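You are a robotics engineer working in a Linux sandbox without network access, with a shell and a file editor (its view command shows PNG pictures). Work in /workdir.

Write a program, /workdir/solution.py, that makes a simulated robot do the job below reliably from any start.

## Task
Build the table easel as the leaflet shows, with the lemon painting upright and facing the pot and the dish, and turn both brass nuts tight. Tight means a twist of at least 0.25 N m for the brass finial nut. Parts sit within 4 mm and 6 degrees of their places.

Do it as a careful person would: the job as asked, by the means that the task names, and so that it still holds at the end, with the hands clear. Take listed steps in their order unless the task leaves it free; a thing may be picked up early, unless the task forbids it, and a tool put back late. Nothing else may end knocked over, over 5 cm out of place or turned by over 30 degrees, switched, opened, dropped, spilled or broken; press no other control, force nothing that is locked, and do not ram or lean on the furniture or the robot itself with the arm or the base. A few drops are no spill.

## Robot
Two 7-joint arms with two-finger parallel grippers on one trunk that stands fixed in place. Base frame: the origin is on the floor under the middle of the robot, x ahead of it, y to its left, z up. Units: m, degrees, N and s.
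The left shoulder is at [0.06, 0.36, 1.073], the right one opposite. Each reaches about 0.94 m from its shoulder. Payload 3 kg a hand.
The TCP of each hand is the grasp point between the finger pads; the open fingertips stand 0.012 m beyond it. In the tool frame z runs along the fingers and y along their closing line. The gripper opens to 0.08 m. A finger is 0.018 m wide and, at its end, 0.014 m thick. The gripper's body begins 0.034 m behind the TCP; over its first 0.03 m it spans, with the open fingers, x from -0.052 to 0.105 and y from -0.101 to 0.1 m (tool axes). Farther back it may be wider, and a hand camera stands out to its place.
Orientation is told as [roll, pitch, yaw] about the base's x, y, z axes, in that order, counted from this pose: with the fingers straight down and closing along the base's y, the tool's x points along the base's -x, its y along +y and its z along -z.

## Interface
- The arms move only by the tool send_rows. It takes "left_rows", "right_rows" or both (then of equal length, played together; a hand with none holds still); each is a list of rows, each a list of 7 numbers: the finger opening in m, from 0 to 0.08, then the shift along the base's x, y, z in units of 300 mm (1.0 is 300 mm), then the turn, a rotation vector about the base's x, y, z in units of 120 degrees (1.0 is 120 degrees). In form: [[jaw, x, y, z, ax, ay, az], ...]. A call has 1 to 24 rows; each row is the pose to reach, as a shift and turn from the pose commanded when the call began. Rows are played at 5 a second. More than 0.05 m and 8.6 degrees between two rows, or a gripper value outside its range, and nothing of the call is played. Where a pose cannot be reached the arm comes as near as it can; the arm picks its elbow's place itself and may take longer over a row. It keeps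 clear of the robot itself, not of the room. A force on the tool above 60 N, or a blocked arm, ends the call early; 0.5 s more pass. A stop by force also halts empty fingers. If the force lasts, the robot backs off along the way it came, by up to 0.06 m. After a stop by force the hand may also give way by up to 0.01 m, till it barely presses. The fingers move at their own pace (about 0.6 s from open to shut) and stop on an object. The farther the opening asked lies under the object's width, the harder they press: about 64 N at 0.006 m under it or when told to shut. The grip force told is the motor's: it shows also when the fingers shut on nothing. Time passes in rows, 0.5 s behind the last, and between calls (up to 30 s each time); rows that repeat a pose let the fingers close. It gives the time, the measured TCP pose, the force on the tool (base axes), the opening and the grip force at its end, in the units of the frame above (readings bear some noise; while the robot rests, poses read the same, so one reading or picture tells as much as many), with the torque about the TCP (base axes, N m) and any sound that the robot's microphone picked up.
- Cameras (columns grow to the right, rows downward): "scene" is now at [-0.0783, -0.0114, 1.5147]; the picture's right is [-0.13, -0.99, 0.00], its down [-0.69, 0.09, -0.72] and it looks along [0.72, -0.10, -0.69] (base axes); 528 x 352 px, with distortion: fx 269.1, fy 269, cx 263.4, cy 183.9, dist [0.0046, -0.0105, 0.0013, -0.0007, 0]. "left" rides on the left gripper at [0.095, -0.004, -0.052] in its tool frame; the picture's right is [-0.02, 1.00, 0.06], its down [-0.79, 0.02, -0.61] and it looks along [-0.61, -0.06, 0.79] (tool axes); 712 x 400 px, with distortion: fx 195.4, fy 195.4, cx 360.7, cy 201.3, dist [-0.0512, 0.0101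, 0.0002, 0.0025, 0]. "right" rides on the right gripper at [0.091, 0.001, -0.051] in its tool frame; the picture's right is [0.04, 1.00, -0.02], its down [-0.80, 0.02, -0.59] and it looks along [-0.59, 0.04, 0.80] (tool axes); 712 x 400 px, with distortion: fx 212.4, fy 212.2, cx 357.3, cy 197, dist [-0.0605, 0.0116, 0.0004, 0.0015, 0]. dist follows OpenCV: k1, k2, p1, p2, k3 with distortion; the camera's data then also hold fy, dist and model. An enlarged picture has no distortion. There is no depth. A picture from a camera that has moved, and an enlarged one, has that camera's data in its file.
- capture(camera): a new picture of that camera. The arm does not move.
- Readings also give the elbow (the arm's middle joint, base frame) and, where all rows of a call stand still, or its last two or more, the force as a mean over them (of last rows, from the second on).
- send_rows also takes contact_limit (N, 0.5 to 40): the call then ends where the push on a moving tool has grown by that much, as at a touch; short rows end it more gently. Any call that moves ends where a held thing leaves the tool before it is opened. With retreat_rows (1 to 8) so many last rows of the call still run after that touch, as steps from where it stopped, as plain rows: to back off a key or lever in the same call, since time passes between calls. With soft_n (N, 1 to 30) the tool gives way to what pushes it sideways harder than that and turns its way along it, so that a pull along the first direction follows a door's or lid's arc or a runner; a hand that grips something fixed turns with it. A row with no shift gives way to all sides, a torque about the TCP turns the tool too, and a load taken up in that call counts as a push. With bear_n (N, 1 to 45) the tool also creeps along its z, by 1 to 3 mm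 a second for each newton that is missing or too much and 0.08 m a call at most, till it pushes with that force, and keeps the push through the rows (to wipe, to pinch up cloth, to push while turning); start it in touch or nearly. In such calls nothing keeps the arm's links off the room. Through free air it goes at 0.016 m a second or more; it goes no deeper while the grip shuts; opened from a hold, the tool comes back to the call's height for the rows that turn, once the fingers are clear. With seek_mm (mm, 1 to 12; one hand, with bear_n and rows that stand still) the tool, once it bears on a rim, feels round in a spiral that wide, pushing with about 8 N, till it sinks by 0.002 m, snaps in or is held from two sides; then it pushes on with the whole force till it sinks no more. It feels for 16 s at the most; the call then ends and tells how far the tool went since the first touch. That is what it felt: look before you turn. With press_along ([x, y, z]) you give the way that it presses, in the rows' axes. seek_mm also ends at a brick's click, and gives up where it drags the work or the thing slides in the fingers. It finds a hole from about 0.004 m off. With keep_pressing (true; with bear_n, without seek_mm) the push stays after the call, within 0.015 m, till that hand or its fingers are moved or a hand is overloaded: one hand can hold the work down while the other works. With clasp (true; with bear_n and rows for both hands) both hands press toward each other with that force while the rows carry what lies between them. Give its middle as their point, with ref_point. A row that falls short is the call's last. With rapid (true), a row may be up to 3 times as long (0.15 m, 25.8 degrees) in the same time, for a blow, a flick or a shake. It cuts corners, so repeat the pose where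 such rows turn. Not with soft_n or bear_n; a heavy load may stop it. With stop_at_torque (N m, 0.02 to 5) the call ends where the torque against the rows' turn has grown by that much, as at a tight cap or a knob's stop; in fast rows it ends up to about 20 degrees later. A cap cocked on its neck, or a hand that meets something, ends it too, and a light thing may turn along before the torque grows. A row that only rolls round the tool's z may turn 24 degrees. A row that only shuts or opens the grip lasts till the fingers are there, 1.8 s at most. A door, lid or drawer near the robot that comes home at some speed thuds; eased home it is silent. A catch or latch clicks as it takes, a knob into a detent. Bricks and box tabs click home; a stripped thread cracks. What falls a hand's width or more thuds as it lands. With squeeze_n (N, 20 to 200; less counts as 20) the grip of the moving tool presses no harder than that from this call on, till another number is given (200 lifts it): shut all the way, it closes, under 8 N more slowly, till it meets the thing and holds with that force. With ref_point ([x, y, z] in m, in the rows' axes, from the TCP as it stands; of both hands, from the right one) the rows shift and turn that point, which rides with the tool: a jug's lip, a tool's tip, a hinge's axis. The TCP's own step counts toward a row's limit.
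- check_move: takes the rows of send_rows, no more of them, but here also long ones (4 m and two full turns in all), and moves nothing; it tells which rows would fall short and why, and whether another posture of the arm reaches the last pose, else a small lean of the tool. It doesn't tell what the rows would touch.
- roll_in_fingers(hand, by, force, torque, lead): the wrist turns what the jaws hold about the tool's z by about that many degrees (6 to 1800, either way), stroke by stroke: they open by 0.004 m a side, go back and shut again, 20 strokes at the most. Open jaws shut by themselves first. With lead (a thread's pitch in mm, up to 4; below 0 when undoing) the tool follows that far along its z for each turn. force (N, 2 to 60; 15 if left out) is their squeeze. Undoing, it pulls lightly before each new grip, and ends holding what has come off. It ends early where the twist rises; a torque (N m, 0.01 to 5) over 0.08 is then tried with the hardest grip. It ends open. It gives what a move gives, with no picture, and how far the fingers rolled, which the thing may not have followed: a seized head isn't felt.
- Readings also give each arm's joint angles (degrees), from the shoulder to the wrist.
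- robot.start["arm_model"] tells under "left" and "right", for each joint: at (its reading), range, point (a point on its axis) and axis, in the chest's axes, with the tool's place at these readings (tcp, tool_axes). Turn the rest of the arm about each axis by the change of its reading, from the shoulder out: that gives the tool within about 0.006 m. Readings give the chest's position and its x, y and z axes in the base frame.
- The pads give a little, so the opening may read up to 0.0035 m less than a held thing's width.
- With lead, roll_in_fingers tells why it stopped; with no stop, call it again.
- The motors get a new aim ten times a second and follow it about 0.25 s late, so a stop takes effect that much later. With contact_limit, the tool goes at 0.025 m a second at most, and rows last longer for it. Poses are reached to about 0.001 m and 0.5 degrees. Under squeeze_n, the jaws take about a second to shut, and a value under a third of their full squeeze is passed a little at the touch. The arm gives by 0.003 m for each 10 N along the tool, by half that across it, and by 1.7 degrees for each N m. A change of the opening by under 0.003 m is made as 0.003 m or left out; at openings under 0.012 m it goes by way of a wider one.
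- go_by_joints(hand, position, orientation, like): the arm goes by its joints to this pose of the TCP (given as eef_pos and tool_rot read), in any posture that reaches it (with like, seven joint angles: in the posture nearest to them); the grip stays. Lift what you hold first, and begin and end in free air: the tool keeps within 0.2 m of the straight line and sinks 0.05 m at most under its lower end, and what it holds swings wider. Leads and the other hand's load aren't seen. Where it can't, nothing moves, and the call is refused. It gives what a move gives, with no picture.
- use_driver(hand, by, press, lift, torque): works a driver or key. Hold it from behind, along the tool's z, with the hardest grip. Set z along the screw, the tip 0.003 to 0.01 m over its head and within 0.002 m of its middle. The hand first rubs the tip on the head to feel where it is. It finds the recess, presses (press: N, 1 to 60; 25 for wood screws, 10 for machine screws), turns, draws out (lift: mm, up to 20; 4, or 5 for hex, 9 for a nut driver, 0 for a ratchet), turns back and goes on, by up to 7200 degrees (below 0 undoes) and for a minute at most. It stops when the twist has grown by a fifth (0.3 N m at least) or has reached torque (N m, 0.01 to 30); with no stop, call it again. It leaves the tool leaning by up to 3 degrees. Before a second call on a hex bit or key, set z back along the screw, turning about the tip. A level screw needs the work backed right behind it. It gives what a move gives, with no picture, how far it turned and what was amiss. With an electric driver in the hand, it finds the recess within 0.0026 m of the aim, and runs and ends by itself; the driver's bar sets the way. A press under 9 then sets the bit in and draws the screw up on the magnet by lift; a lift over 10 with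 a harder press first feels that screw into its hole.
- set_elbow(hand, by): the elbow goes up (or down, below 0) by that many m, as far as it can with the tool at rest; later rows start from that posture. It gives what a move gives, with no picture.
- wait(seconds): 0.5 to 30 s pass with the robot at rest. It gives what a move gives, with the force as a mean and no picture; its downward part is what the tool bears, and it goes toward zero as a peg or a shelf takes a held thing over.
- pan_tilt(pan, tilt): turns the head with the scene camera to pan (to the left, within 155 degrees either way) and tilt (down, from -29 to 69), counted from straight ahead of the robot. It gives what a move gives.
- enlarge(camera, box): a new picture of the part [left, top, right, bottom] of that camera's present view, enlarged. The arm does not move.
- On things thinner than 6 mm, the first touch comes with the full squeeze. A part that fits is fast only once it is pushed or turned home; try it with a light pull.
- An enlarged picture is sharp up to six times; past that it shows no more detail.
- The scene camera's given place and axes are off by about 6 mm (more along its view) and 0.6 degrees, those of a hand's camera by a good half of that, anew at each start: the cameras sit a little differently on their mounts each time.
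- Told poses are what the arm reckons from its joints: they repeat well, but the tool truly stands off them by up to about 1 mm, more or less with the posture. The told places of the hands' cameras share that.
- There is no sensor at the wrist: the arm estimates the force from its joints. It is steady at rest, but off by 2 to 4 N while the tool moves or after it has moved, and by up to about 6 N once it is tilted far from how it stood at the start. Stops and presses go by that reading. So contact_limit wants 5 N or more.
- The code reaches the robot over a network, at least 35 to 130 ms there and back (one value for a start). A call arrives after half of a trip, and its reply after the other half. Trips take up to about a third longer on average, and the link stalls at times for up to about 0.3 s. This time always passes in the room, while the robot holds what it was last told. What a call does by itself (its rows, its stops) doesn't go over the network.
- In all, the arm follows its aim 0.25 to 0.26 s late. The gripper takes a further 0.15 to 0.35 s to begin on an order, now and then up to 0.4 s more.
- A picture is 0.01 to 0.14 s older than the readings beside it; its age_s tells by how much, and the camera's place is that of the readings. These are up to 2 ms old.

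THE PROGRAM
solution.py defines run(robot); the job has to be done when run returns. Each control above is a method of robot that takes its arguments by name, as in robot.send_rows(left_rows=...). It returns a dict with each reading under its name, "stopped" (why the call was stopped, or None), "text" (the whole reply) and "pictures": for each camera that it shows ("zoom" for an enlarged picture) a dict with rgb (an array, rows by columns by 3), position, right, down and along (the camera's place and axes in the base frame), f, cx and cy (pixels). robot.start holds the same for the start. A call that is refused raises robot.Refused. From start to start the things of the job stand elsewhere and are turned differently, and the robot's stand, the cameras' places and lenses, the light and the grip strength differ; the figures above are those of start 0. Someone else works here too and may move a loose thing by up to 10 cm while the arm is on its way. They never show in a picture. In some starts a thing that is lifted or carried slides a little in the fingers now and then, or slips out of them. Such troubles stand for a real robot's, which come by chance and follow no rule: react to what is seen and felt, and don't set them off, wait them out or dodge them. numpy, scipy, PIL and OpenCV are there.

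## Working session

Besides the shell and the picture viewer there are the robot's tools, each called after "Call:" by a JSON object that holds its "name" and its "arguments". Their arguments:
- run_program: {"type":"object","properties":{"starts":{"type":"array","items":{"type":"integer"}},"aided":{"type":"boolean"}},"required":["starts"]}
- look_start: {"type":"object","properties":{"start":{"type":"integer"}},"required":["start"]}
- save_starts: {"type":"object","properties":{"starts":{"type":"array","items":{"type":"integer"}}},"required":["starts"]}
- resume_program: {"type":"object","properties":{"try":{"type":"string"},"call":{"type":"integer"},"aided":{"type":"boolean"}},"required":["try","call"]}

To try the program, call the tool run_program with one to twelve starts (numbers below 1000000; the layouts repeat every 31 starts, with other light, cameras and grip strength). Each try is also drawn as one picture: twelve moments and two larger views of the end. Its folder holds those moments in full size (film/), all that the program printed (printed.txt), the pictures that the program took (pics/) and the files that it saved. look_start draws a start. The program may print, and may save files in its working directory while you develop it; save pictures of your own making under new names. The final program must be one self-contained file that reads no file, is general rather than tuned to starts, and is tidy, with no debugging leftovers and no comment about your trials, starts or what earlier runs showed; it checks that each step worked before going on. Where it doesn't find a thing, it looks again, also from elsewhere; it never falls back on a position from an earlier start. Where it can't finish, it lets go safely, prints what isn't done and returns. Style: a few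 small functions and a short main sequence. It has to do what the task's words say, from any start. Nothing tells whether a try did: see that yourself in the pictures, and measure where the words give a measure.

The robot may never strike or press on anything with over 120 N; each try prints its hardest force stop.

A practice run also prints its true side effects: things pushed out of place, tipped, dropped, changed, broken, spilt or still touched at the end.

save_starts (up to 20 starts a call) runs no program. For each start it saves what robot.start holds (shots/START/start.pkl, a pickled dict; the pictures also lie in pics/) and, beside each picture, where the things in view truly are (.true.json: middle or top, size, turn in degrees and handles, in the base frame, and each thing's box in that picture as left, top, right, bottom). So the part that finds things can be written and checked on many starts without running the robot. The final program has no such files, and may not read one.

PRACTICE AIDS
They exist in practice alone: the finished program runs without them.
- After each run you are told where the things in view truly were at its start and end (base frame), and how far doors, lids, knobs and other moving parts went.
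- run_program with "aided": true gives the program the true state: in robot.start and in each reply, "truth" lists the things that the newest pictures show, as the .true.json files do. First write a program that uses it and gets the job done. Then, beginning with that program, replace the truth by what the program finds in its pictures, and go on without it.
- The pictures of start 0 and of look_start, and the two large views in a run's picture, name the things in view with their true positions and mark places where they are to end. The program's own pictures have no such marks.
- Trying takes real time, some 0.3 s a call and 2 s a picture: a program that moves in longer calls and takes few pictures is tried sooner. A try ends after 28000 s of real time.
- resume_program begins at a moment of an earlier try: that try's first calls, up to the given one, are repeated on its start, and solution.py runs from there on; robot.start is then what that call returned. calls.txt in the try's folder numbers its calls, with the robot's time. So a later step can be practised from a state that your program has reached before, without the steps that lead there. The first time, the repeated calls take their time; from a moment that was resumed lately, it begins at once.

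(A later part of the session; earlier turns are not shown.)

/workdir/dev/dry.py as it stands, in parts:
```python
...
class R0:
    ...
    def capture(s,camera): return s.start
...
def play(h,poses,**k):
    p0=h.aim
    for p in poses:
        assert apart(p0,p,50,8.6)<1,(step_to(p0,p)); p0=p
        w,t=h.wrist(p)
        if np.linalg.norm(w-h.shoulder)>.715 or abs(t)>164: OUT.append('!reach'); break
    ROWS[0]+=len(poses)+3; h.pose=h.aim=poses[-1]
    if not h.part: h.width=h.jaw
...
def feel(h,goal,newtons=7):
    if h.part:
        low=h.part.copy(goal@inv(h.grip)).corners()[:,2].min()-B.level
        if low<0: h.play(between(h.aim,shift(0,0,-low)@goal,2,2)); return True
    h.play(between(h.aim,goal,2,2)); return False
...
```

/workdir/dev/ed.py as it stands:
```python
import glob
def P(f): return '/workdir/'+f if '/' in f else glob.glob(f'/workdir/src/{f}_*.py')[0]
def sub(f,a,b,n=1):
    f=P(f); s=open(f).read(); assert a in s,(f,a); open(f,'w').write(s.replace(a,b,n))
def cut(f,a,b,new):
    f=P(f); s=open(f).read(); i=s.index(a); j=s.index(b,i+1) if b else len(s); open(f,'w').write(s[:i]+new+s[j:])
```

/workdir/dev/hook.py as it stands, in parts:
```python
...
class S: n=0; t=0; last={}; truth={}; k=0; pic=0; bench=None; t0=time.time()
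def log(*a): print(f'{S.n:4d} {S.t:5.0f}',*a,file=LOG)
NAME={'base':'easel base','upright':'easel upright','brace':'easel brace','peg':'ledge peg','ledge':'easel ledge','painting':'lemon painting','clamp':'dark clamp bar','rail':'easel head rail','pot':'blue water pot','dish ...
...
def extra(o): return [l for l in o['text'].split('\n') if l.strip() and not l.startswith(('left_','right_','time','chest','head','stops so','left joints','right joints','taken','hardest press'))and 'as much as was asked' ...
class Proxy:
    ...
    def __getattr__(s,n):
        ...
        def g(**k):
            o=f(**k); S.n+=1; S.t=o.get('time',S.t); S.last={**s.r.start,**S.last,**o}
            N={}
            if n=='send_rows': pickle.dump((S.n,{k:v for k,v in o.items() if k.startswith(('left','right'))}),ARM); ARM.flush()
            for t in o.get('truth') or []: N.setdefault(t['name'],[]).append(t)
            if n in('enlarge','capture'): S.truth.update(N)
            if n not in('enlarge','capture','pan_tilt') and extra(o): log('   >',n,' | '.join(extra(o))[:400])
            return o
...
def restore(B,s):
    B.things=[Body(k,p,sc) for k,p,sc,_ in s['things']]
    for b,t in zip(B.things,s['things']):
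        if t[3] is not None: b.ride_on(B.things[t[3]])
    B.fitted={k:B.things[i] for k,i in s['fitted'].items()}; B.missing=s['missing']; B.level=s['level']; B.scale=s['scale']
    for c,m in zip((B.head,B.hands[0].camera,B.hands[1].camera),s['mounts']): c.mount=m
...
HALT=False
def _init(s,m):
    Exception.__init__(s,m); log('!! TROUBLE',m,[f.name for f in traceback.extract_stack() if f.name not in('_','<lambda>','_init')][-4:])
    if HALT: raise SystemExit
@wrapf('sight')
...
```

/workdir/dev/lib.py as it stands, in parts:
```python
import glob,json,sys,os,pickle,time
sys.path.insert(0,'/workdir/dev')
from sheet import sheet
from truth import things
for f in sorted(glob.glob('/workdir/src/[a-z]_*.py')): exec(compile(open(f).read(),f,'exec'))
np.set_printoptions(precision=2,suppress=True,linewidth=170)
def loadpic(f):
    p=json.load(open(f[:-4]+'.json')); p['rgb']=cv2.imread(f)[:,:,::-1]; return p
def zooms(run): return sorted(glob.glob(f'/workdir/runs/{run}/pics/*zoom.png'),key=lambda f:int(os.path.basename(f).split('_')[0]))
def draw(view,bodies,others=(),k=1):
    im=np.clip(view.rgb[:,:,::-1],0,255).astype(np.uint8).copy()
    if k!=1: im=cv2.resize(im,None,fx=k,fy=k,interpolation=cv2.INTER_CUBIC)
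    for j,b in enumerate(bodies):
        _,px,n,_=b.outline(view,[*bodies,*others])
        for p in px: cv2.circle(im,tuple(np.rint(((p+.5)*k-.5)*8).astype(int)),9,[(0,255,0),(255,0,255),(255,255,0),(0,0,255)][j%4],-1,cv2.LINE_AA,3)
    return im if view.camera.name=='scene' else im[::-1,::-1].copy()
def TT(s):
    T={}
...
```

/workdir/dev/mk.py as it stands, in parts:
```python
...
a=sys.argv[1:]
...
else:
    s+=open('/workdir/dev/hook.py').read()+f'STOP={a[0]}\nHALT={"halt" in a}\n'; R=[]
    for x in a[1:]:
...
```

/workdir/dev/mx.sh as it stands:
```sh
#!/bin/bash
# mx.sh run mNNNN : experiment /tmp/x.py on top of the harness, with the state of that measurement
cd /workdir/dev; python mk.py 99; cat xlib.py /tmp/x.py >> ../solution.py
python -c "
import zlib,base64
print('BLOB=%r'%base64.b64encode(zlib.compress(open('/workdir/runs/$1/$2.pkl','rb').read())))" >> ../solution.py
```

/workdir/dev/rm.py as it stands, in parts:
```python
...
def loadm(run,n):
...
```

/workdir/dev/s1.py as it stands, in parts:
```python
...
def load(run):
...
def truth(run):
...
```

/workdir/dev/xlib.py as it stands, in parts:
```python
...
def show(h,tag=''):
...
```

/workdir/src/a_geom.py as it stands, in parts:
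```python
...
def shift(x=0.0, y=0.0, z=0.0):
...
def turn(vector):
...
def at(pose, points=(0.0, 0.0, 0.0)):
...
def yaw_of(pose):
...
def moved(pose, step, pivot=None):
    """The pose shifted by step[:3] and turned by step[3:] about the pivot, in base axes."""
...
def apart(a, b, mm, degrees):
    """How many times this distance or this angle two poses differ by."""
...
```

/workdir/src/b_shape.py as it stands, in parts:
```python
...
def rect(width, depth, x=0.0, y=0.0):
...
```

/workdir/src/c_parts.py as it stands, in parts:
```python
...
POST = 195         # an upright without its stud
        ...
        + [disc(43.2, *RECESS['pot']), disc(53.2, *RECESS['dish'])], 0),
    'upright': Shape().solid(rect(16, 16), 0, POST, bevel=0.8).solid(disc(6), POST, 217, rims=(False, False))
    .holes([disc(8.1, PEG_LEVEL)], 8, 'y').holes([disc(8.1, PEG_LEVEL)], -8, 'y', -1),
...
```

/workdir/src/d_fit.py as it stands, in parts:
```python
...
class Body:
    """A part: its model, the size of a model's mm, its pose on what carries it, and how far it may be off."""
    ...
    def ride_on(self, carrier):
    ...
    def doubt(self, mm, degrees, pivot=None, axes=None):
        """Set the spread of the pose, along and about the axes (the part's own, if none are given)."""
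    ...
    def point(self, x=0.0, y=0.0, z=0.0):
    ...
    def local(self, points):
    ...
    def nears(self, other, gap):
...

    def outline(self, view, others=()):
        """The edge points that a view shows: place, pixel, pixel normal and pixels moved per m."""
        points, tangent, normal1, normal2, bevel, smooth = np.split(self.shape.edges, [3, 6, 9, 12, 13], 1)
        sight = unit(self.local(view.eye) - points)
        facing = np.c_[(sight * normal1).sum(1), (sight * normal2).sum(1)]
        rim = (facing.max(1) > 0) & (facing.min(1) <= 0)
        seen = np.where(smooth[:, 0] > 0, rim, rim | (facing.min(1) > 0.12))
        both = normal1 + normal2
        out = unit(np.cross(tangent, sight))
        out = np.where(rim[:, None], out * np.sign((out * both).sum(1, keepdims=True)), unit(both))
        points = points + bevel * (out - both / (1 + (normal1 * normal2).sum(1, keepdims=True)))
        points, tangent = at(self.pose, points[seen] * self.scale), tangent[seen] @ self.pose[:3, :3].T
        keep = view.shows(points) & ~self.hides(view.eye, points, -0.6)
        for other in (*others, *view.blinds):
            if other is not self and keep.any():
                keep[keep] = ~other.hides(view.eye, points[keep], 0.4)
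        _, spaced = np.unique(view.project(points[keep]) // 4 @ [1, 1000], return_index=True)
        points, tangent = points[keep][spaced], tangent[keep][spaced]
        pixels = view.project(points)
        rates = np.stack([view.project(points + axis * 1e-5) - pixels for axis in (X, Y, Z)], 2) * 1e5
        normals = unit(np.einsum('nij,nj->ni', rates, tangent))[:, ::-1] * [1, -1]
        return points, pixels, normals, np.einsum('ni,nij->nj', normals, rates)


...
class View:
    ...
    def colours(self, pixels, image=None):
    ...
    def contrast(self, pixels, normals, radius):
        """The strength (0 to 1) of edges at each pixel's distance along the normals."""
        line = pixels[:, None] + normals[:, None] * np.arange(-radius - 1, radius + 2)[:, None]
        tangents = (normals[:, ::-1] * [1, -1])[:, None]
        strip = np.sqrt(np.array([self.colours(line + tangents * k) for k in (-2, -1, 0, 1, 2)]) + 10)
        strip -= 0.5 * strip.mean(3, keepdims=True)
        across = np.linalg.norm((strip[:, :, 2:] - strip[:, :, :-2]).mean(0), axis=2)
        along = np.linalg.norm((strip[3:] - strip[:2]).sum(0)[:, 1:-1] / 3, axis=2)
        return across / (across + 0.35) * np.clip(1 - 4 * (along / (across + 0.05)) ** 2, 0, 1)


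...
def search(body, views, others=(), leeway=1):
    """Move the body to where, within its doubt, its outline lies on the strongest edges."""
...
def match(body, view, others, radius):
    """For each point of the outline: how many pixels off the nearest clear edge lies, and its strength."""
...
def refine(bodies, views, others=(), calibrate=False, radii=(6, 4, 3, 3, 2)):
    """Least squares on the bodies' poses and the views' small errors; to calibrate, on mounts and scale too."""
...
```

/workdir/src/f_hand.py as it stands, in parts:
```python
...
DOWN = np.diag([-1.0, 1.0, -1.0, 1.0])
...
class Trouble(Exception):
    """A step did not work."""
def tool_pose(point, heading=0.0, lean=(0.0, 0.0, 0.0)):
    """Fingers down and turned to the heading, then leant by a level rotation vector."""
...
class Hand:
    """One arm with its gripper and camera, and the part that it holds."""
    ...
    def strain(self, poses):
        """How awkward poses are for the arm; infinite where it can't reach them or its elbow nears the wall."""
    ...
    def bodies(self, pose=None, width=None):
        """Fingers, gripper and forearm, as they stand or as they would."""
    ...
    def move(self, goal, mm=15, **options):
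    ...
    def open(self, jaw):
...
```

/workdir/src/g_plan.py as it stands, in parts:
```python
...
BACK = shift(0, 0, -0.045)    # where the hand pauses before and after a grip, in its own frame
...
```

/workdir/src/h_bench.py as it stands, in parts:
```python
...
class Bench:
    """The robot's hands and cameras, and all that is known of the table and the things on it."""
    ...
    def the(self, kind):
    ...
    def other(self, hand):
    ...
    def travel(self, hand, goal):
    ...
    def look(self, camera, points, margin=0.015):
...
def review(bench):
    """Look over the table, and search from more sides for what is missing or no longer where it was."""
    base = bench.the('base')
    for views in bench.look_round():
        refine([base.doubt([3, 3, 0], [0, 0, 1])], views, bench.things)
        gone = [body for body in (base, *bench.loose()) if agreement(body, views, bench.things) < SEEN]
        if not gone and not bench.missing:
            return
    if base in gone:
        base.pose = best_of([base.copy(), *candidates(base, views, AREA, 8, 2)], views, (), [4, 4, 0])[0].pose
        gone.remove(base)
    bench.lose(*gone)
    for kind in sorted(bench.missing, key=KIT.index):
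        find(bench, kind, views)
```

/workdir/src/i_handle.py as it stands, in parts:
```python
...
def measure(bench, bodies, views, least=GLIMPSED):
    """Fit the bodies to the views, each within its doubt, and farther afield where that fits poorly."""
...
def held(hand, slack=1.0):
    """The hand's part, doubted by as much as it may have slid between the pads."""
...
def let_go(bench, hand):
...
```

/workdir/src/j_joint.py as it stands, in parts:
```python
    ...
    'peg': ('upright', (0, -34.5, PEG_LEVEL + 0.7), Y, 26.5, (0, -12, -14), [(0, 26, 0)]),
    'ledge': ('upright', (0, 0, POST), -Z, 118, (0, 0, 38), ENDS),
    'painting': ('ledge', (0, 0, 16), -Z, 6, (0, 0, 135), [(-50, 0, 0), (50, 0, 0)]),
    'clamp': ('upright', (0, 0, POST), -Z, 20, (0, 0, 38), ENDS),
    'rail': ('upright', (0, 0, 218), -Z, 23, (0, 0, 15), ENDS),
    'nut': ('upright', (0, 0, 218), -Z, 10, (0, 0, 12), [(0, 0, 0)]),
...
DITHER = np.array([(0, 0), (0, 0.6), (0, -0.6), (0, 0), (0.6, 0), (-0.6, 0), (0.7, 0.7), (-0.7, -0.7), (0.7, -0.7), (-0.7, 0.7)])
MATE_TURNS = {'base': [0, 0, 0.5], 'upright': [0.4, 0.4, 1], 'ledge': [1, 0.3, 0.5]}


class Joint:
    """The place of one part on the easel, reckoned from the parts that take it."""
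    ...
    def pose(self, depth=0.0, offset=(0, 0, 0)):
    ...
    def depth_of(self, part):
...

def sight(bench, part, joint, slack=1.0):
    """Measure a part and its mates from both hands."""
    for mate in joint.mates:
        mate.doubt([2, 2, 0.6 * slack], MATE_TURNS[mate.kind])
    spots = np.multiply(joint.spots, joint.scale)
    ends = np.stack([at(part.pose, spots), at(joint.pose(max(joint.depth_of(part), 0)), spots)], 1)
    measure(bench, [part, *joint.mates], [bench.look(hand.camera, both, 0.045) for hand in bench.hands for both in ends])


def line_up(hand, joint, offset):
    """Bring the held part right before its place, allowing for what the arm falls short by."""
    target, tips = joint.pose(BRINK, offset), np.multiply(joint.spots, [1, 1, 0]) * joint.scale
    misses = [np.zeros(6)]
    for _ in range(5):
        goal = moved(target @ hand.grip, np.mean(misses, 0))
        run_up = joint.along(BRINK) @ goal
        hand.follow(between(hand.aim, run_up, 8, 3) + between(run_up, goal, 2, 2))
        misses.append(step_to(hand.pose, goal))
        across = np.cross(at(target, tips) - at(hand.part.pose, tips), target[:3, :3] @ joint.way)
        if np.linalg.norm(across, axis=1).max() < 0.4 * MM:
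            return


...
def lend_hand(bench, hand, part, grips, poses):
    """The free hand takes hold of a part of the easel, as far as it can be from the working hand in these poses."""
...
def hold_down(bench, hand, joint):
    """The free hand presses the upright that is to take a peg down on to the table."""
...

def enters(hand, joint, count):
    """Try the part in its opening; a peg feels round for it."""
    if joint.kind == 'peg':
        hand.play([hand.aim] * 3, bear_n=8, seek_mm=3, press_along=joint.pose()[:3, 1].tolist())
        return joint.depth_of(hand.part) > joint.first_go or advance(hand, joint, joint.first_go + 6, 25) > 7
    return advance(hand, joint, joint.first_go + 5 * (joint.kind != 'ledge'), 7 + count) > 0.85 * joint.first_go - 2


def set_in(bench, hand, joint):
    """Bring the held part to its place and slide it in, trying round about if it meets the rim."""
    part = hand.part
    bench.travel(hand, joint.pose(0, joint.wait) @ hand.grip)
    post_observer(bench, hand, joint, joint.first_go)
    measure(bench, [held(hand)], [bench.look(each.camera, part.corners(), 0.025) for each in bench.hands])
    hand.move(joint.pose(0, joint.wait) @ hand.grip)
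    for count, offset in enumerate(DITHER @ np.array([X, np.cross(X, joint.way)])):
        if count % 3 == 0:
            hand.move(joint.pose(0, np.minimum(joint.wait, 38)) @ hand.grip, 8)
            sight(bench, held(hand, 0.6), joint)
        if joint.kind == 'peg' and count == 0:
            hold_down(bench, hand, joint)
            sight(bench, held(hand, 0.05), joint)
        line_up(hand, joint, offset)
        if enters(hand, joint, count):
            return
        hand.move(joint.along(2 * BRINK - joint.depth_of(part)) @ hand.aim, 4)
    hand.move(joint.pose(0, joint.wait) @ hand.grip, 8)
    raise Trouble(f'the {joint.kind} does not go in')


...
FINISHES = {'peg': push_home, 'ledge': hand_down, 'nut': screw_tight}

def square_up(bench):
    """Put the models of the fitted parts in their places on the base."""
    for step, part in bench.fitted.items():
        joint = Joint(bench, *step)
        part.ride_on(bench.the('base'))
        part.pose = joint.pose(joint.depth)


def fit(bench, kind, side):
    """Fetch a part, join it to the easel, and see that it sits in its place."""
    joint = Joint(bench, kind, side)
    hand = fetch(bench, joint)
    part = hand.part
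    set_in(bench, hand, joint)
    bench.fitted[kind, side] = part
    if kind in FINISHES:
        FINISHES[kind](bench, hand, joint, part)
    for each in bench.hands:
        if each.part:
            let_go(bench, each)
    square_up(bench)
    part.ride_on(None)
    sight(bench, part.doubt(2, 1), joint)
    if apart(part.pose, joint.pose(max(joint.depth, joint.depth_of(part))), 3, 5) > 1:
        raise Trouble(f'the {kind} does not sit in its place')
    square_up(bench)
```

View /tmp/s.jpg

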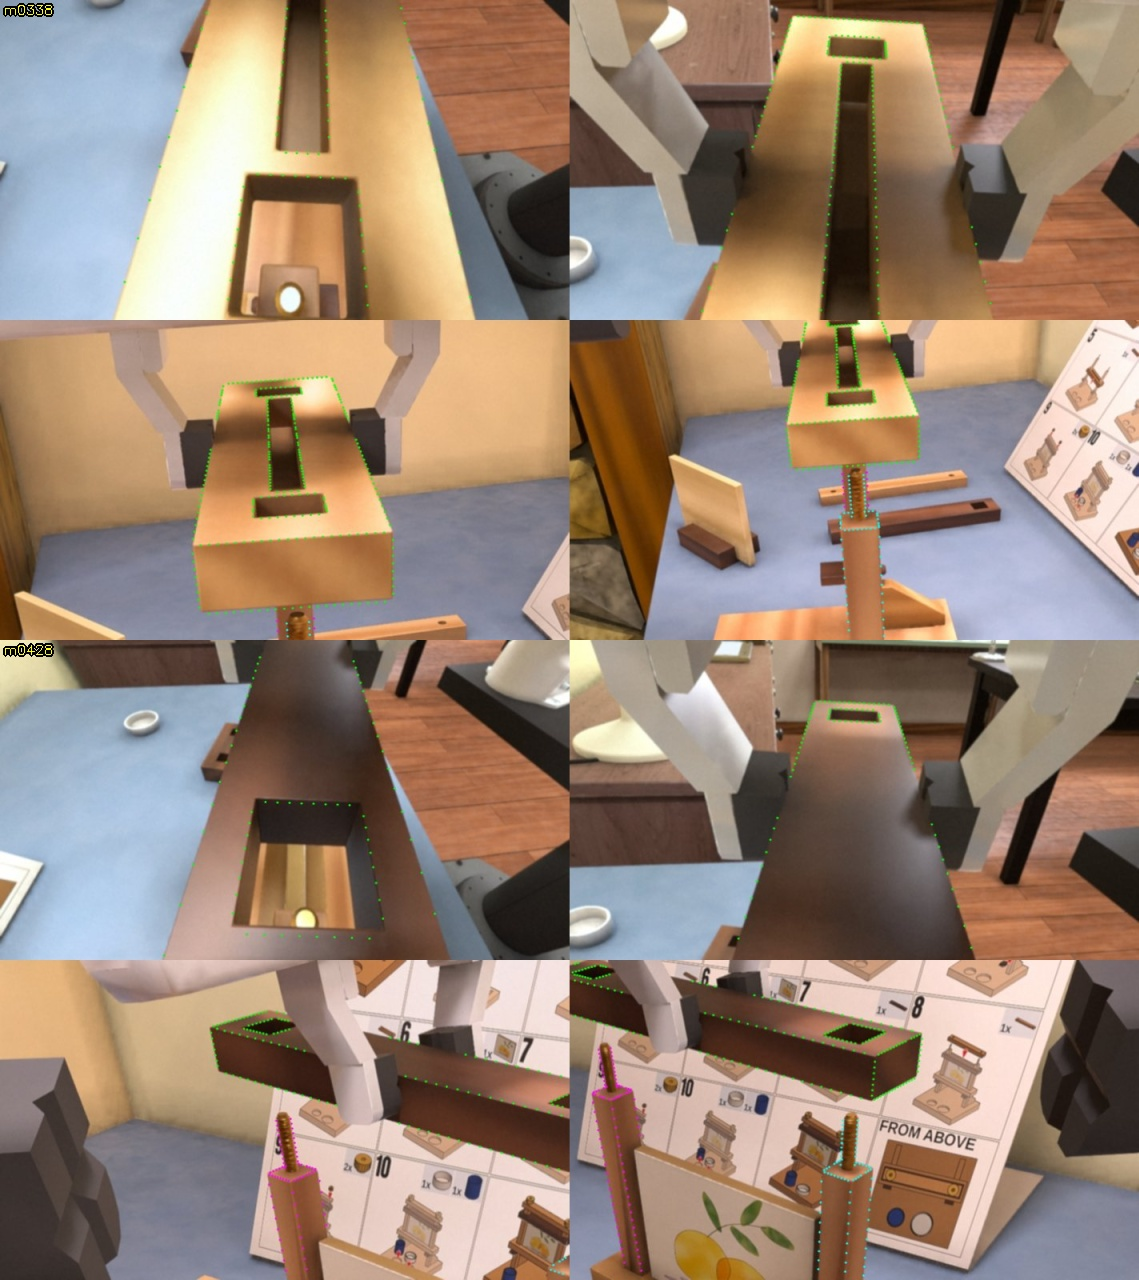

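```bash
cd /workdir/dev; cat > b1.py <<'E'
# depth bias of single views: free the body along the view and see how far it goes
from rm import *
R={}
for run in ('025_start8','025_start9','025_start4','027_start8'):
  for f in sorted(glob.glob(f'/workdir/runs/{run}/m*.pkl')):
    m=pickle.load(open(f,'rb'))
    if len(m['bodies'])<2 or m['bodies'][0][0]=='brace': continue
    b,vs,t=loadm(run,int(f[-8:-4]))
    for x in b: search(x,vs,t)
    refine(b,vs,t)
    for x in b:
      if x.kind=='base': continue
      for v in vs:
        pts,rates,off,st=match(x,v,t,3)
        if len(pts)<40: continue
        loc=x.local(pts); out=loc*[1,1,0] if x.kind=='upright' else loc*[1,0,0]
        sel=(st>.4)&((loc[:,2]<190)&(loc[:,2]>5)&(np.abs(loc[:,:2]).min(1)>6) if x.kind=='upright' else (np.abs(loc[:,0])>9))
        s=np.sign((rates*(out@x.pose[:3,:3].T)).sum(1))
        if min((sel&(s>0)).sum(),(sel&(s<0)).sum())>4:
            w=np.median(off[sel&(s>0)])-np.median(off[sel&(s<0)]); R.setdefault((x.kind,run),[]).append((w,w/np.linalg.norm(rates,axis=1).mean()*1e3))
for k,v in sorted(R.items()): print(k,len(v),np.mean(v,0),np.std(v,0))
E
python b1.py; python - <<'E'
from ed import *
cut('d',"        strip = np.sqrt(np.array(","        return across /","""        strip = np.array([self.colours(line + tangents * k) for k in (-2, -1, 0, 1, 2)])
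        gain = 0.5 / np.sqrt(cv2.blur(strip[2], (21, 1), borderType=cv2.BORDER_REPLICATE)[:, 1:-1] + 10)
        changes = gain * np.array([(strip[:, :, 2:] - strip[:, :, :-2]).mean(0), (strip[3:] - strip[:2]).sum(0)[:, 1:-1] / 3])
        across, along = np.linalg.norm(changes - 0.5 * changes.mean(3, keepdims=True), axis=3)
""")
E
python b1.py
```

```text
('upright', '025_start4') 21 [-0.56 -0.14] [0.51 0.12]
('upright', '025_start8') 17 [-0.91 -0.23] [0.92 0.23]
('upright', '025_start9') 13 [-0.58 -0.15] [0.48 0.13]
('upright', '027_start8') 10 [-1.09 -0.28] [0.85 0.23]
('upright', '025_start4') 20 [-0.41 -0.1 ] [0.46 0.11]
('upright', '025_start8') 17 [-0.8 -0.2] [0.69 0.17]
('upright', '025_start9') 13 [-0.43 -0.11] [0.36 0.09]
('upright', '027_start8') 10 [-1.05 -0.26] [0.58 0.16]
```

```bash
cd /workdir/dev; python - <<'E'
from ed import *
sub('c',"rect(16, 16), 0, POST","rect(15.85, 15.85), 0, POST")
sub('d',"""    def outline(self, view, others=()):
        \"\"\"The edge points""","""    def outline(self, view, others=()):
        \"\"\"The edges of this body, and of all that rides on it.\"\"\"
        group = [self, *(other for other in others if other.carrier is self)]
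        return tuple(map(np.concatenate, zip(*(body.edges_in(view, others) for body in group))))

    def edges_in(self, view, others):
        \"\"\"The edge points""")
sub('h',"""        refine([base.doubt([3, 3, 0], [0, 0, 1])], views, bench.things)
""","""        search(base.doubt([3, 3, 0], [0, 0, 1]), views, bench.things)
        refine([base], views, bench.things)
""")
sub('j',"-Z, 118, (0, 0, 38)","-Z, 118, (0, -55, 32)")
sub('j',"-Z, 6, (0, 0, 135)","-Z, 11, (0, 0, 135)")
sub('j',"-Z, 20, (0, 0, 38)","-Z, 30, (0, -45, 32)")
sub('j',"-Z, 23, (0, 0, 15)","-Z, 23, (0, -38, 10)")
sub('j',"MATE_TURNS = {'base': [0, 0, 0.5], 'upright': [0.4, 0.4, 1], 'ledge': [1, 0.3, 0.5]}\n","")
cut('j','def square_up','def fit(','')
cut('j','def sight','def line_up','''def square_up(bench):
    """Put the models of the fitted parts in their places on the base."""
    for step, part in bench.fitted.items():
        joint = Joint(bench, *step)
        part.ride_on(bench.the('base'))
        part.pose = joint.pose(joint.depth)


def sight(bench, part, joint, lean=0.02):
    """Measure a part and the easel from both hands; the parts that take it may lean by about this much."""
    base, spots = bench.the('base'), np.multiply(joint.spots, joint.scale)
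    square_up(bench)
    ends = np.stack([at(part.pose, spots), at(joint.pose(max(joint.depth_of(part), 0)), spots)], 1)
    views = [bench.look(hand.camera, both, 0.04) for hand in bench.hands for both in ends]
    measure(bench, [part, base.doubt([2, 2, 0.6], [0, 0, 0.5])], views)
    if base not in joint.mates:
        measure(bench, [mate.doubt(0.1, [lean, lean, 0.1]) for mate in joint.mates], views)


''')
cut('j','    hand.move(joint.pose(0, joint.wait) @ hand.grip)\n    for count','        if enters','''    for count, offset in enumerate(DITHER @ np.array([X, np.cross(X, joint.way)])):
        if count % 3 == 0:
            aim(bench, hand, joint)
        line_up(hand, joint, offset)
''')
sub('j','def enters(','''def aim(bench, hand, joint):
    """Measure the held part where it leaves the view of its place free, and bring it before that place."""
    beside = np.minimum(joint.wait, 38)
    for offset in (beside * abs(joint.way), beside)[joint.depth_of(hand.part) < -8:]:
        hand.move(joint.pose(0, offset) @ hand.grip)
    sight(bench, held(hand, 0.6), joint)
    if joint.kind == 'peg':
        if not bench.other(hand).part:
            hold_down(bench, hand, joint)
        sight(bench, held(hand, 0.05), joint, 0.4)
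    hand.move(joint.pose(beside @ joint.way) @ hand.grip)


def enters(''')
sub('j',"[joint.depth_of(hand.part) < -8:]","[int(joint.depth_of(hand.part) < -8):]")
sub('j',"""    hand.move(joint.pose(0, joint.wait) @ hand.grip, 8)
    raise""","""    hand.move(joint.pose(joint.way @ joint.wait) @ hand.grip, 8)
    raise""")
cut('j',"    bench.fitted[kind, side] = part\n    if kind in FINISHES",None,'''    if kind in FINISHES:
        FINISHES[kind](bench, hand, joint, part)
    for each in bench.hands:
        if each.part:
            let_go(bench, each)
    part.pose = joint.pose(joint.depth)
    sight(bench, part.doubt(2, 1), joint)
    if apart(part.pose, joint.pose(max(joint.depth, joint.depth_of(part))), 3, 5) > 1:
        raise Trouble(f'the {kind} does not sit in its place')
    bench.fitted[kind, side] = part
    square_up(bench)
''')
sub('dev/hook.py',"    if HALT: raise SystemExit","    if HALT and 'should be' not in m: raise SystemExit")
sub('dev/hook.py',"' | '.join(extra(o))[:400])","' | '.join(extra(o))[:400].replace('; the commanded pose is now the measured one',''))")
E
python mk.py 99 halt 028_start8:12
```

```text
028_start8 call 406 t 732.0
```

Call:
{"name": "resume_program", "arguments": {"try": "028_start8", "call": 406, "aided": true}}

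```text
start 8: the program ran to its end; ended at 1329 s after 152 calls; force stops 1, the hardest at 77 N; side effects: easel rail is still touched; easel nut is still touched; easel base does not stay where it was left; easel brace does not stay where it was left; picture: runs/029_start8/film.png
truly, at the start (base frame, m): easel base middle [0.744, -0.038, 0.759], turned -88.0 degrees; easel upright middle [0.75, -0.23, 0.859], turned 68.0 degrees; easel brace middle [0.697, -0.208, 0.79], turned -112.0 degrees; ledge peg middle [0.596, -0.292, 0.75], turned 33.0 degrees; easel upright middle [0.729, -0.281, 0.859], turned -21.0 degrees; easel brace middle [0.676, -0.259, 0.79], turned -112.0 degrees; ledge peg middle [0.566, -0.228, 0.75], turned -74.0 degrees; easel ledge middle [0.772, 0.132, 0.754], turned -9.0 degrees; lemon painting middle [0.618, 0.243, 0.793], turned 118.0 degrees; dark clamp bar middle [0.828, 0.204, 0.753], turned -7.0 degrees; easel head rail middle [0.837, 0.295, 0.752], turned -7.0 degrees; blue water pot middle [0.648, -0.351, 0.766], turned -1.0 degrees; white paint dish middle [0.882, -0.363, 0.755], turned 11.0 degrees; brass finial nut middle [0.549, -0.311, 0.752], turned -60.0 degrees; brass finial nut middle [0.558, -0.157, 0.752], turned -98.0 degrees; parts block middle [0.709, -0.243, 0.761], turned -112.0 degrees
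truly, at the end (base frame, m): easel base middle [0.633, -0.097, 0.793], turned -114.0 degrees; easel upright middle [0.619, -0.183, 0.888], turned 65.0 degrees; easel brace middle [0.656, -0.192, 0.818], turned -114.0 degrees; ledge peg middle [0.616, -0.178, 0.852], turned -115.0 degrees; easel upright middle [0.678, -0.047, 0.903], turned 65.0 degrees; easel brace middle [0.716, -0.056, 0.832], turned -113.0 degrees; ledge peg middle [0.675, -0.042, 0.867], turned -114.0 degrees; easel ledge middle [0.65, -0.114, 0.871], turned -113.0 degrees; lemon painting middle [0.647, -0.118, 0.912], turned -113.0 degrees; dark clamp bar middle [0.644, -0.12, 0.958], turned -113.0 degrees; easel head rail middle [0.643, -0.123, 0.988], turned -113.0 degrees; blue water pot middle [0.577, -0.368, 0.766], turned -1.0 degrees; white paint dish middle [0.882, -0.363, 0.755], turned 11.0 degrees; brass finial nut middle [0.612, -0.192, 0.993], turned 120.0 degrees; brass finial nut middle [0.671, -0.056, 1.008], turned 16.0 degrees; parts block middle [0.706, -0.245, 0.761], turned -110.0 degrees
```

```bash
cd /workdir/runs; cat 029_start8/log.txt | grep -v "feel.*False\|  line" | cut -c1-300
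```

```text
 410   733 == 12 fit clamp 0 real 256 cpu 1
 416   745   meas | cla [ 2.1 -0.5  0.   0.   0.  -0. ] a100T[ 1.7 -1.   0.6]t0
 419   753  grip left clamp 29.0/29.9 [-0.3  0.9 14.6] [ -7.   -1.4 -10.1   0. ] 63.4
 425   767   meas | cla [-1.4  1.  -0.1 -0.1  0.5 -0.2] a95,96T[-0.7 -0.4 -0.1]t0
 430   768   meas | cla [ 0.7 -0.3  0.2  0.2  0.   0.1] a97,99,98,92T[-0.8 -0.5 -0.2]t0 | bas [-0.9 -0.5  0.4  0.   0.   0.2] a77,60,74,88T[-1.7 -0.6 -0.3]t0
 430   768   meas | upr [-0.3  0.2  0.4 -0.  -0.1 -0.1] a85,0,83,85T[-0.6 -0.4 -0.1]t1 | upr [ 0.   0.1  0.1  0.   0.  -0. ] a20,20,0,89T[-0.8 -0.2  0.1]t0
 434   777   feel left True short [-0.5 -0.6 -5.4] F [ 0.7 -1.2  1.4]
 434   777  advance clamp from [-0.3  0.   2.8  0.1 -0.1  0.2] to 35 got 30.0
 440   781   meas | cla [ 0.1 -0.1 -0.2  0.3  0.5  0. ] a100,95,95,94T[-1.6 -0.9  0.7]t0 | bas [ 0.2 -0.1  0.  -0.  -0.  -0. ] a73,44,81,86T[-1.5 -0.7 -0.3]t0
 440   781   meas | upr [-0.5 -0.3  1.  -0.  -0.2 -0. ] a73,0,88,0T[-1.9 -1.1  0.5]t0 | upr [-0.1  0.   0.5  0.  -0.   0. ] a0,68,0,87T[-0.7 -0.4  0.5]t0
 440   781  SITS clamp [-0.4  0.2 -0.7 -0.6  0.2 -0.1]
 440   781 == 13 fit rail 0 real 321 cpu 3
 447   795   meas | rai [ 1.5 -0.4  0.   0.   0.   0. ] a100T[ 1.2 -1.2  1. ]t0
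 450   803  grip left rail 22.7/23.9 [-0.4 -0.2 13.7] [ -6.7  -1.3 -10.3   0. ] 64.0
 456   817   meas | rai [-0.8  1.4 -0.6 -0.3 -0.1 -0.2] a96,75T[-1.4 -0.6  0.9]t0
 461   818   meas | rai [ 0.3 -0.3 -0.3  0.1  0.1  0.1] a76,97,70,69T[-0.9  0.1  0.3]t0 | bas [-0.3  0.2  0.2  0.   0.   0. ] a55,65,88,88T[-1.   0.2 -0.2]t0
 461   818   meas | upr [-0.5 -0.5  0.4  0.1 -0.1 -0.1] a95,0,33,86T[-1.2 -0.5  0. ]t0 | upr [ 0.1  0.   0.4 -0.  -0.  -0. ] a10,5,0,95T[-0.   0.6  0.6]t0
 467   828   feel left True short [ 0.3 -0.3 -5.4] F [ 2.1 -0.3  1.2]
 467   828  advance rail from [ 0.1 -0.2  2.7  0.1  0.1  0. ] to 28 got 23.0
 473   832   meas | rai [ 0.4 -0.7  0.1 -0.1  0.1 -0.3] a83,95,73,68T[-0.8 -0.2  0.1]t0 | bas [ 0.1 -0.8 -0.2 -0.  -0.  -0.2] a89,20,94,91T[-0.9 -0.5 -0.4]t0
 473   832   meas | upr [-0.3 -0.1  0.   0.  -0.   0.1] a35,0,81,0T[-0.6  0.1 -0.5]t0 | upr [-0.1 -0.1  0.   0.  -0.   0. ] a0,20,0,73T[-0.4 -0.3 -0. ]t0
 473   832  SITS rail [ 0.   0.2  0.6 -0.  -0.1  0. ]
 473   832 == 14 fit nut -1 real 384 cpu 6
 480   845   meas | nut [ 0.2  0.2  0.   0.  -0.  -0.4] a78T[-0.9  0.1  1.7]t0
 483   853  grip right nut 22.0/23.5 [ 0.3 -0.2 14.1] [-0.1 -0.2 -0.4  0. ] 64.0
 488   866   meas | nut [-0.5  1.  -0.6  0.2  0.1 -0.3] a77,71T[ 0.1 -0.   0.8]t0
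 491   867   meas | nut [ 0.6 -0.6  0.4 -0.2  0.   0.2] a67,75T[-0.  -0.3  0.8]t0 | bas [ 0.2 -0.5  1.6  0.   0.   0.1] a78,74T[-1.  -0.9  1.3]t0
 491   867   meas | upr [-0.  0.  0. -0. -0.  0.] a55,45T[-0.5  0.   1.1]t0
 496   872  advance nut from [ 0.1 -0.   2.5  0.1 -0.1  0.2] to 6 got 2.9
 497   936    > roll_in_fingers fingers rolled: 1030.0 | strokes: 7
 498   999    > roll_in_fingers fingers rolled: 890.0 | strokes: 6
 499  1054    > roll_in_fingers fingers rolled: 466.0 | strokes: 6 | stopped: the twist at the wrist rose to the torque asked for
 503  1057   meas | nut [-1.7  0.7  0.2 -0.4 -0.9 -0.1] a85,87T[-0.3 -0.2  1. ]t1 | bas [-0.2 -0.6 -0.2  0.   0.   1.3] a69,79T[-1.2 -1.5  1. ]t0
 503  1057   meas | upr [ 0.3  0.  -0.   0.   0.  -0. ] a15,20T[-0.8  0.3  0.8]t1
 503  1057  SITS nut [-0.3 -0.5  0.4  0.9 -0.2 -1.4]
 503  1057 == 15 fit nut 1 real 768 cpu 9
 510  1071   meas | nut [0.6 0.1 0.  0.  0.  1.4] a91T[0.5 0.4 0.3]t0
 513  1079  grip right nut 22.5/23.5 [-0.1  0.1 14.6] [-14.9  -0.1   0.    0. ] 63.7
 518  1090   meas | nut [-0.9  0.   0.5 -0.  -0.1 -0.6] a76,76T[-1.1 -0.3  0.8]t0
 521  1091   meas | nut [ 0.1 -0.1  0.2 -0.   0.2 -0.1] a83,78T[-1.3 -0.3  0.7]t0 | bas [ 0.4 -0.2  0.1  0.   0.   0.6] a69,72T[-0.9 -0.5  1.2]t0
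 521  1091   meas | upr [-0.  -0.2  0.   0.  -0.  -0.1] a45,40T[ 0.2 -0.4  1.5]t1
 525  1096  advance nut from [-0.1  0.   2.7 -0.1  0.   0. ] to 6 got 3.8
 526  1158    > roll_in_fingers fingers rolled: 1030.0 | strokes: 7
 527  1221    > roll_in_fingers fingers rolled: 900.0 | strokes: 6
 528  1277    > roll_in_fingers fingers rolled: 466.0 | strokes: 6 | stopped: the twist at the wrist rose to the torque asked for
 532  1280   meas | nut [-1.8  0.9 -0.6 -0.3 -0.6 -0.4] a69,72T[-0.7  0.5  0.7]t0 | bas [-0.   0.1 -1.  -0.  -0.  -1. ] a77,86T[-1.  -0.4  0.2]t0
 532  1280 !! TROUBLE the upright is not where it should be ['attempt', 'fit', 'sight', 'measure']
 532  1280   meas | upr [-0.2  0.   0.  -0.  -0.  -0.1] a5,19T[-0.4  0.   0.6]t0
 532  1280  free_hands
 543  1301   meas | nut [ 0.2 -0.4  0.  -0.   0.   4.4] a85T[-0.5  0.1  0.7]t0
 546  1309  grip right nut 22.2/23.5 [-0.3 -0.3 14.8] [49.9 -0.2 -0.6  0. ] 64.0
 551  1318   meas | nut [-1.9 -1.4 -0.1 -8.6  8.6 -0.5] a68,89T[-1.1 -0.1  0.9]t12
 554  1319 !! TROUBLE the base is not where it should be ['set_in', 'aim', 'sight', 'measure']
 554  1319   meas | nut [-2.  -2.2  0.8 -8.3  8.6 -0.4] a73,73T[-1.3 -1.1  0.6]t12 | bas [-1.5  1.5 -0.1 -0.  -0.  -0.7] a40,17T[ 19.2  33.1 -19.9]t10
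 554  1319  free_hands
 558  1329    > send_rows stopped in row 7 (right hand): the force on the tool passed its limit at 77 N (the readings are from after the stop)
 558  1329 !! TROUBLE right hand: stopped in row 7 (right hand): the force on the tool passed its limit at 77 N (the readings are from after the stop); the commanded pose is now the measured one ['free_hands', 'set_down', 'travel', 'follow']
 558  1329 END real 1250 cpu 13
```

```bash
cd /workdir/dev; cat > /tmp/x.py <<'E'
def run(robot):
    B=Bench(Proxy(robot)); restore(B,pickle.loads(zlib.decompress(base64.b64decode(BLOB)))); L,R=B.hands
    review(B); nut=B.fitted['nut',-1]; ledge=B.fitted['ledge',0]
    L.robot.capture(camera='scene'); log(S.truth[NAME['nut']])
    tool=tool_pose(nut.point(0,0,14.3),-45)
    grip = shift(*np.multiply([94, 0, 13], ledge.scale)) @ turn(Z * 180) @ turn(Y * -48) @ DOWN
    lend_hand(B,L,ledge,[grip],[tool]); square_up(B)
    B.travel(L,tool@BACK); sight(B,nut.doubt(.1,.1),Joint(B,'nut',-1)); tool=tool_pose(nut.point(0,0,14.3),-45)
    L.jaw=.04; L.move(tool@BACK); L.feel(tool); show(L,'open'); L.open(0); show(L,'shut')
    def rel():
        L.robot.capture(camera='left'); n=max(S.truth[NAME['nut']],key=lambda t:t['centre'][2]); return n['yaw'],S.truth[NAME['rail']][0]['yaw']
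    for i in range(22):
        g=moved(L.aim,np.array([0,0,0,0,0,-(1.5 if i<8 else 4)])); L.play([g]*3)
        log(i,round(yaw_of(L.pose),1),S.last['left_torque'],S.last['right_torque'],L.force,rel())
    L.open(.03); show(L,'open')
E
./mx.sh 029_start8 state15
```

```text
(no output)
```

Call:
{"name": "resume_program", "arguments": {"try": "029_start8", "call": 503, "aided": true}}

```text
start 8: the program crashed; ended at 1067 s after 9 calls; force stops 0; side effects: none; picture: runs/030_start8/film.png
truly, at the start (base frame, m): easel base middle [0.744, -0.038, 0.759], turned -88.0 degrees; easel upright middle [0.75, -0.23, 0.859], turned 68.0 degrees; easel brace middle [0.697, -0.208, 0.79], turned -112.0 degrees; ledge peg middle [0.596, -0.292, 0.75], turned 33.0 degrees; easel upright middle [0.729, -0.281, 0.859], turned -21.0 degrees; easel brace middle [0.676, -0.259, 0.79], turned -112.0 degrees; ledge peg middle [0.566, -0.228, 0.75], turned -74.0 degrees; easel ledge middle [0.772, 0.132, 0.754], turned -9.0 degrees; lemon painting middle [0.618, 0.243, 0.793], turned 118.0 degrees; dark clamp bar middle [0.828, 0.204, 0.753], turned -7.0 degrees; easel head rail middle [0.837, 0.295, 0.752], turned -7.0 degrees; blue water pot middle [0.648, -0.351, 0.766], turned -1.0 degrees; white paint dish middle [0.882, -0.363, 0.755], turned 11.0 degrees; brass finial nut middle [0.549, -0.311, 0.752], turned -60.0 degrees; brass finial nut middle [0.558, -0.157, 0.752], turned -98.0 degrees; parts block middle [0.709, -0.243, 0.761], turned -112.0 degrees
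truly, at the end (base frame, m): easel base middle [0.67, -0.041, 0.759], turned -105.0 degrees; easel upright middle [0.675, -0.12, 0.859], turned 75.0 degrees; easel brace middle [0.709, -0.13, 0.787], turned -105.0 degrees; ledge peg middle [0.669, -0.119, 0.823], turned -104.0 degrees; easel upright middle [0.712, 0.024, 0.859], turned 75.0 degrees; easel brace middle [0.748, 0.015, 0.787], turned -105.0 degrees; ledge peg middle [0.707, 0.026, 0.823], turned -105.0 degrees; easel ledge middle [0.694, -0.048, 0.835], turned -105.0 degrees; lemon painting middle [0.694, -0.047, 0.876], turned -104.0 degrees; dark clamp bar middle [0.694, -0.048, 0.922], turned -104.0 degrees; easel head rail middle [0.694, -0.048, 0.952], turned -103.0 degrees; blue water pot middle [0.577, -0.368, 0.766], turned -1.0 degrees; white paint dish middle [0.882, -0.363, 0.755], turned 11.0 degrees; brass finial nut middle [0.549, -0.311, 0.752], turned -60.0 degrees; brass finial nut middle [0.711, 0.025, 0.965], turned 25.0 degrees; slotted block middle [0.618, 0.243, 0.756], turned -62.0 degrees
Traceback (most recent call last):
  File "solution.py", line 1647, in run
    lend_hand(B,L,ledge,[grip],[tool]); square_up(B)
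    ~~~~~~~~~^^^^^^^^^^^^^^^^^^^^^^^^^
  File "solution.py", line 1340, in lend_hand
    raise Trouble(f'the {free.name} hand cannot hold the {part.kind}')
<run_path>.Trouble: the right hand cannot hold the ledge
```

```bash
cd /workdir/runs; cat 030_start8/log.txt | grep -v "feel.*False\|  line" | cut -c1-400
```

```text
   9  1067 [{'name': 'brass finial nut', 'centre': [0.549, -0.311, 0.752], 'size': [0.024, 0.023, 0.013], 'yaw': -60.0, 'tilt': 0, 'foot_top_z': [0.746, 0.759]}, {'name': 'brass finial nut', 'centre': [0.711, 0.025, 0.965], 'size': [0.024, 0.023, 0.013], 'yaw': 25.0, 'tilt': 1, 'foot_top_z': [0.959, 0.972]}]
   9  1067 !! TROUBLE the right hand cannot hold the ledge ['_run_code', '<module>', 'run', 'lend_hand']
```

```bash
cd /workdir/dev; python - <<'E'
s=open('/tmp/x.py').read()
s=s.replace("B.fitted['ledge',0]","B.fitted['clamp',0]").replace("    grip = shift(*np.multiply([94, 0, 13], ledge.scale)) @ turn(Z * 180) @ turn(Y * -48) @ DOWN\n","    grips = [shift(*np.multiply([x, 0, 12], ledge.scale)) @ turn(Z * 180) @ turn(Y * -l) @ DOWN for x in (89,93) for l in (40,45,50,55)]\n").replace("[grip]","grips")
open('/tmp/x.py','w').write(s)
from lib import *
import dry
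s=pickle.load(open('/workdir/runs/029_start8/state15.pkl','rb')); T=[Body(k,p,sc) for k,p,sc,_ in s['things']]; c=T[s['fitted']['clamp',0]]
for n,hd in (('right',180),('left',0)):
  R=Hand(dry.R0(dry.st),n)
  for x in (89,93):
    for l in (35,40,45,50,55):
        t=c.pose@turn(Z*hd)@shift(*np.multiply([-x,0,12],c.scale))@turn(Y*-l)@DOWN
        print(n,x,l,R.strain(np.array([t,t@BACK])),[(a.kind,o.kind) for a in R.bodies(t,.042) for o in T if o is not c and a.nears(o,.0066 if a.kind!='finger' else .0006)])
E
./mx.sh 029_start8 state15
```

```text
right 89 35 [1.46 1.46] []
right 89 40 [1.88 1.88] []
right 89 45 [2.36 2.36] []
right 89 50 [2.89 2.89] []
right 89 55 [3.48 3.48] []
right 93 35 [1.47 1.47] []
right 93 40 [1.88 1.88] []
right 93 45 [2.36 2.36] []
right 93 50 [2.89 2.89] []
right 93 55 [3.48 3.48] []
left 89 35 [1.51 1.51] [('gripper', 'nut')]
left 89 40 [1.93 1.93] []
left 89 45 [2.4 2.4] []
left 89 50 [2.93 2.93] []
left 89 55 [3.51 3.51] []
left 93 35 [1.51 1.51] []
left 93 40 [1.93 1.93] []
left 93 45 [2.4 2.4] []
left 93 50 [2.93 2.93] []
left 93 55 [3.51 3.51] []
```

Call:
{"name": "resume_program", "arguments": {"try": "029_start8", "call": 503, "aided": true}}

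```text
start 8: the program ran to its end; ended at 1118 s after 63 calls; force stops 0; side effects: easel clamp is still touched; picture: runs/031_start8/film.png
truly, at the start (base frame, m): easel base middle [0.744, -0.038, 0.759], turned -88.0 degrees; easel upright middle [0.75, -0.23, 0.859], turned 68.0 degrees; easel brace middle [0.697, -0.208, 0.79], turned -112.0 degrees; ledge peg middle [0.596, -0.292, 0.75], turned 33.0 degrees; easel upright middle [0.729, -0.281, 0.859], turned -21.0 degrees; easel brace middle [0.676, -0.259, 0.79], turned -112.0 degrees; ledge peg middle [0.566, -0.228, 0.75], turned -74.0 degrees; easel ledge middle [0.772, 0.132, 0.754], turned -9.0 degrees; lemon painting middle [0.618, 0.243, 0.793], turned 118.0 degrees; dark clamp bar middle [0.828, 0.204, 0.753], turned -7.0 degrees; easel head rail middle [0.837, 0.295, 0.752], turned -7.0 degrees; blue water pot middle [0.648, -0.351, 0.766], turned -1.0 degrees; white paint dish middle [0.882, -0.363, 0.755], turned 11.0 degrees; brass finial nut middle [0.549, -0.311, 0.752], turned -60.0 degrees; brass finial nut middle [0.558, -0.157, 0.752], turned -98.0 degrees; parts block middle [0.709, -0.243, 0.761], turned -112.0 degrees
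truly, at the end (base frame, m): easel base middle [0.67, -0.041, 0.759], turned -105.0 degrees; easel upright middle [0.674, -0.12, 0.859], turned 75.0 degrees; easel brace middle [0.709, -0.13, 0.787], turned -105.0 degrees; ledge peg middle [0.668, -0.119, 0.823], turned -104.0 degrees; easel upright middle [0.712, 0.024, 0.859], turned 74.0 degrees; easel brace middle [0.748, 0.014, 0.787], turned -105.0 degrees; ledge peg middle [0.707, 0.026, 0.823], turned -106.0 degrees; easel ledge middle [0.694, -0.048, 0.835], turned -105.0 degrees; lemon painting middle [0.694, -0.047, 0.876], turned -105.0 degrees; dark clamp bar middle [0.693, -0.047, 0.923], turned -105.0 degrees; easel head rail middle [0.693, -0.047, 0.952], turned -104.0 degrees; blue water pot middle [0.577, -0.368, 0.766], turned -1.0 degrees; white paint dish middle [0.882, -0.363, 0.755], turned 11.0 degrees; brass finial nut middle [0.549, -0.311, 0.752], turned -60.0 degrees; brass finial nut middle [0.712, 0.025, 0.965], turned -24.0 degrees; parts block middle [0.708, -0.243, 0.761], turned -112.0 degrees
```

```bash
cd /workdir/runs; cat 031_start8/log.txt | grep -v "feel.*False\|  line\|'name'" | cut -c1-200
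```

```text
  12  1079  grip right clamp 29.3/29.9 [89.  -0.2 12. ] [ 75.5  38.8 -10.1   0. ] 64.0
  15  1082   meas | nut [ 0.2 -3.3 -1.8  0.2  0.1 -0.3] a55,0T[-0.2 -3.4 -1.2]t0 | bas [ 0.3 -2.2 -2.  -0.  -0.  -0.3] a73,43T[-1.2 -2.4 -1. ]t0
  15  1082   meas | upr [-0.2 -0.1  0.   0.  -0.  -0.1] a75,0T[ 0.  -2.7 -1.2]t0
  17  1089 open [711.5  21.1 971.2] F [0.6, 0.4, 2.3] T [-0.04, -0.02, 0.11] w 0.0398
  18  1091 shut [712.2  22.8 971.6] F [0.4, 2.0, 2.4] T [0.08, -0.22, -0.03] w 0.022
  20  1092 0 134.0 [0.11, -0.09, 0.18] [-0.04, 0.36, -0.15] [1.7 1.2 1.7] (24.0, -105.0)
  22  1093 1 132.8 [0.15, 0.13, 0.46] [-0.15, 0.37, -0.27] [1.5 2.  1.5] (23.0, -105.0)
  24  1094 2 131.5 [0.1, 0.05, 0.41] [-0.16, 0.36, -0.26] [2.6 1.1 1. ] (21.0, -105.0)
  26  1095 3 129.8 [0.05, 0.08, 0.4] [-0.15, 0.36, -0.27] [3.3 1.2 1. ] (20.0, -105.0)
  28  1096 4 128.6 [0.09, 0.08, 0.51] [-0.15, 0.37, -0.27] [3.4 0.8 0.9] (19.0, -105.0)
  30  1098 5 126.7 [-0.01, 0.08, 0.47] [-0.14, 0.38, -0.28] [3.4 0.7 0.3] (17.0, -105.0)
  32  1099 6 125.5 [0.03, 0.1, 0.46] [-0.15, 0.36, -0.25] [3.5 0.4 0.3] (16.0, -105.0)
  34  1100 7 123.8 [0.06, 0.17, 0.55] [-0.17, 0.37, -0.29] [4.1 0.5 0.3] (15.0, -105.0)
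  36  1101 8 120.2 [0.06, 0.12, 0.59] [-0.17, 0.37, -0.28] [ 3.7  0.3 -0.3] (11.0, -105.0)
  38  1102 9 116.2 [0.22, -0.05, 0.61] [-0.21, 0.38, -0.39] [ 2.8 -0.4 -0.6] (8.0, -105.0)
  40  1104 10 112.4 [0.13, 0.15, 0.67] [-0.11, 0.35, -0.36] [3.3 0.1 0. ] (4.0, -106.0)
  42  1105 11 108.5 [0.01, 0.07, 0.66] [-0.12, 0.33, -0.38] [4.  2.  0.5] (1.0, -106.0)
  44  1106 12 104.5 [0.13, 0.2, 0.81] [-0.1, 0.33, -0.43] [ 4.   0.8 -0.4] (-3.0, -106.0)
  46  1107 13 100.5 [0.14, 0.04, 0.9] [-0.12, 0.32, -0.46] [ 3.2  0.2 -0.9] (-6.0, -106.0)
  48  1108 14 96.7 [0.15, 0.01, 0.93] [-0.14, 0.32, -0.42] [ 3.   0.  -0.2] (-9.0, -106.0)
  50  1110 15 92.7 [0.2, 0.01, 1.0] [-0.16, 0.34, -0.43] [3.  0.5 0.8] (-13.0, -106.0)
  52  1111 16 88.9 [0.25, 0.04, 1.06] [-0.14, 0.33, -0.46] [2.6 0.1 0.9] (-16.0, -106.0)
  54  1112 17 84.7 [0.11, 0.14, 0.94] [-0.15, 0.33, -0.45] [3.3 0.6 0.5] (-20.0, -106.0)
  56  1113 18 80.9 [0.09, 0.05, 1.16] [-0.15, 0.35, -0.46] [2.9 0.4 0.4] (-22.0, -106.0)
  58  1114 19 76.7 [-0.02, -0.04, 1.02] [-0.18, 0.35, -0.48] [2.4 0.9 0. ] (-24.0, -106.0)
  60  1116 20 72.5 [0.1, -0.03, 0.89] [-0.16, 0.37, -0.43] [ 2.4 -0.1  0.3] (-25.0, -106.0)
  62  1117 21 68.4 [0.12, 0.02, 0.91] [-0.17, 0.34, -0.43] [3.1 0.7 0.3] (-26.0, -106.0)
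  63  1118 open [712.   21.2 971.3] F [1.1, -0.5, -0.3] T [0.21, 0.1, -0.02] w 0.0297
```

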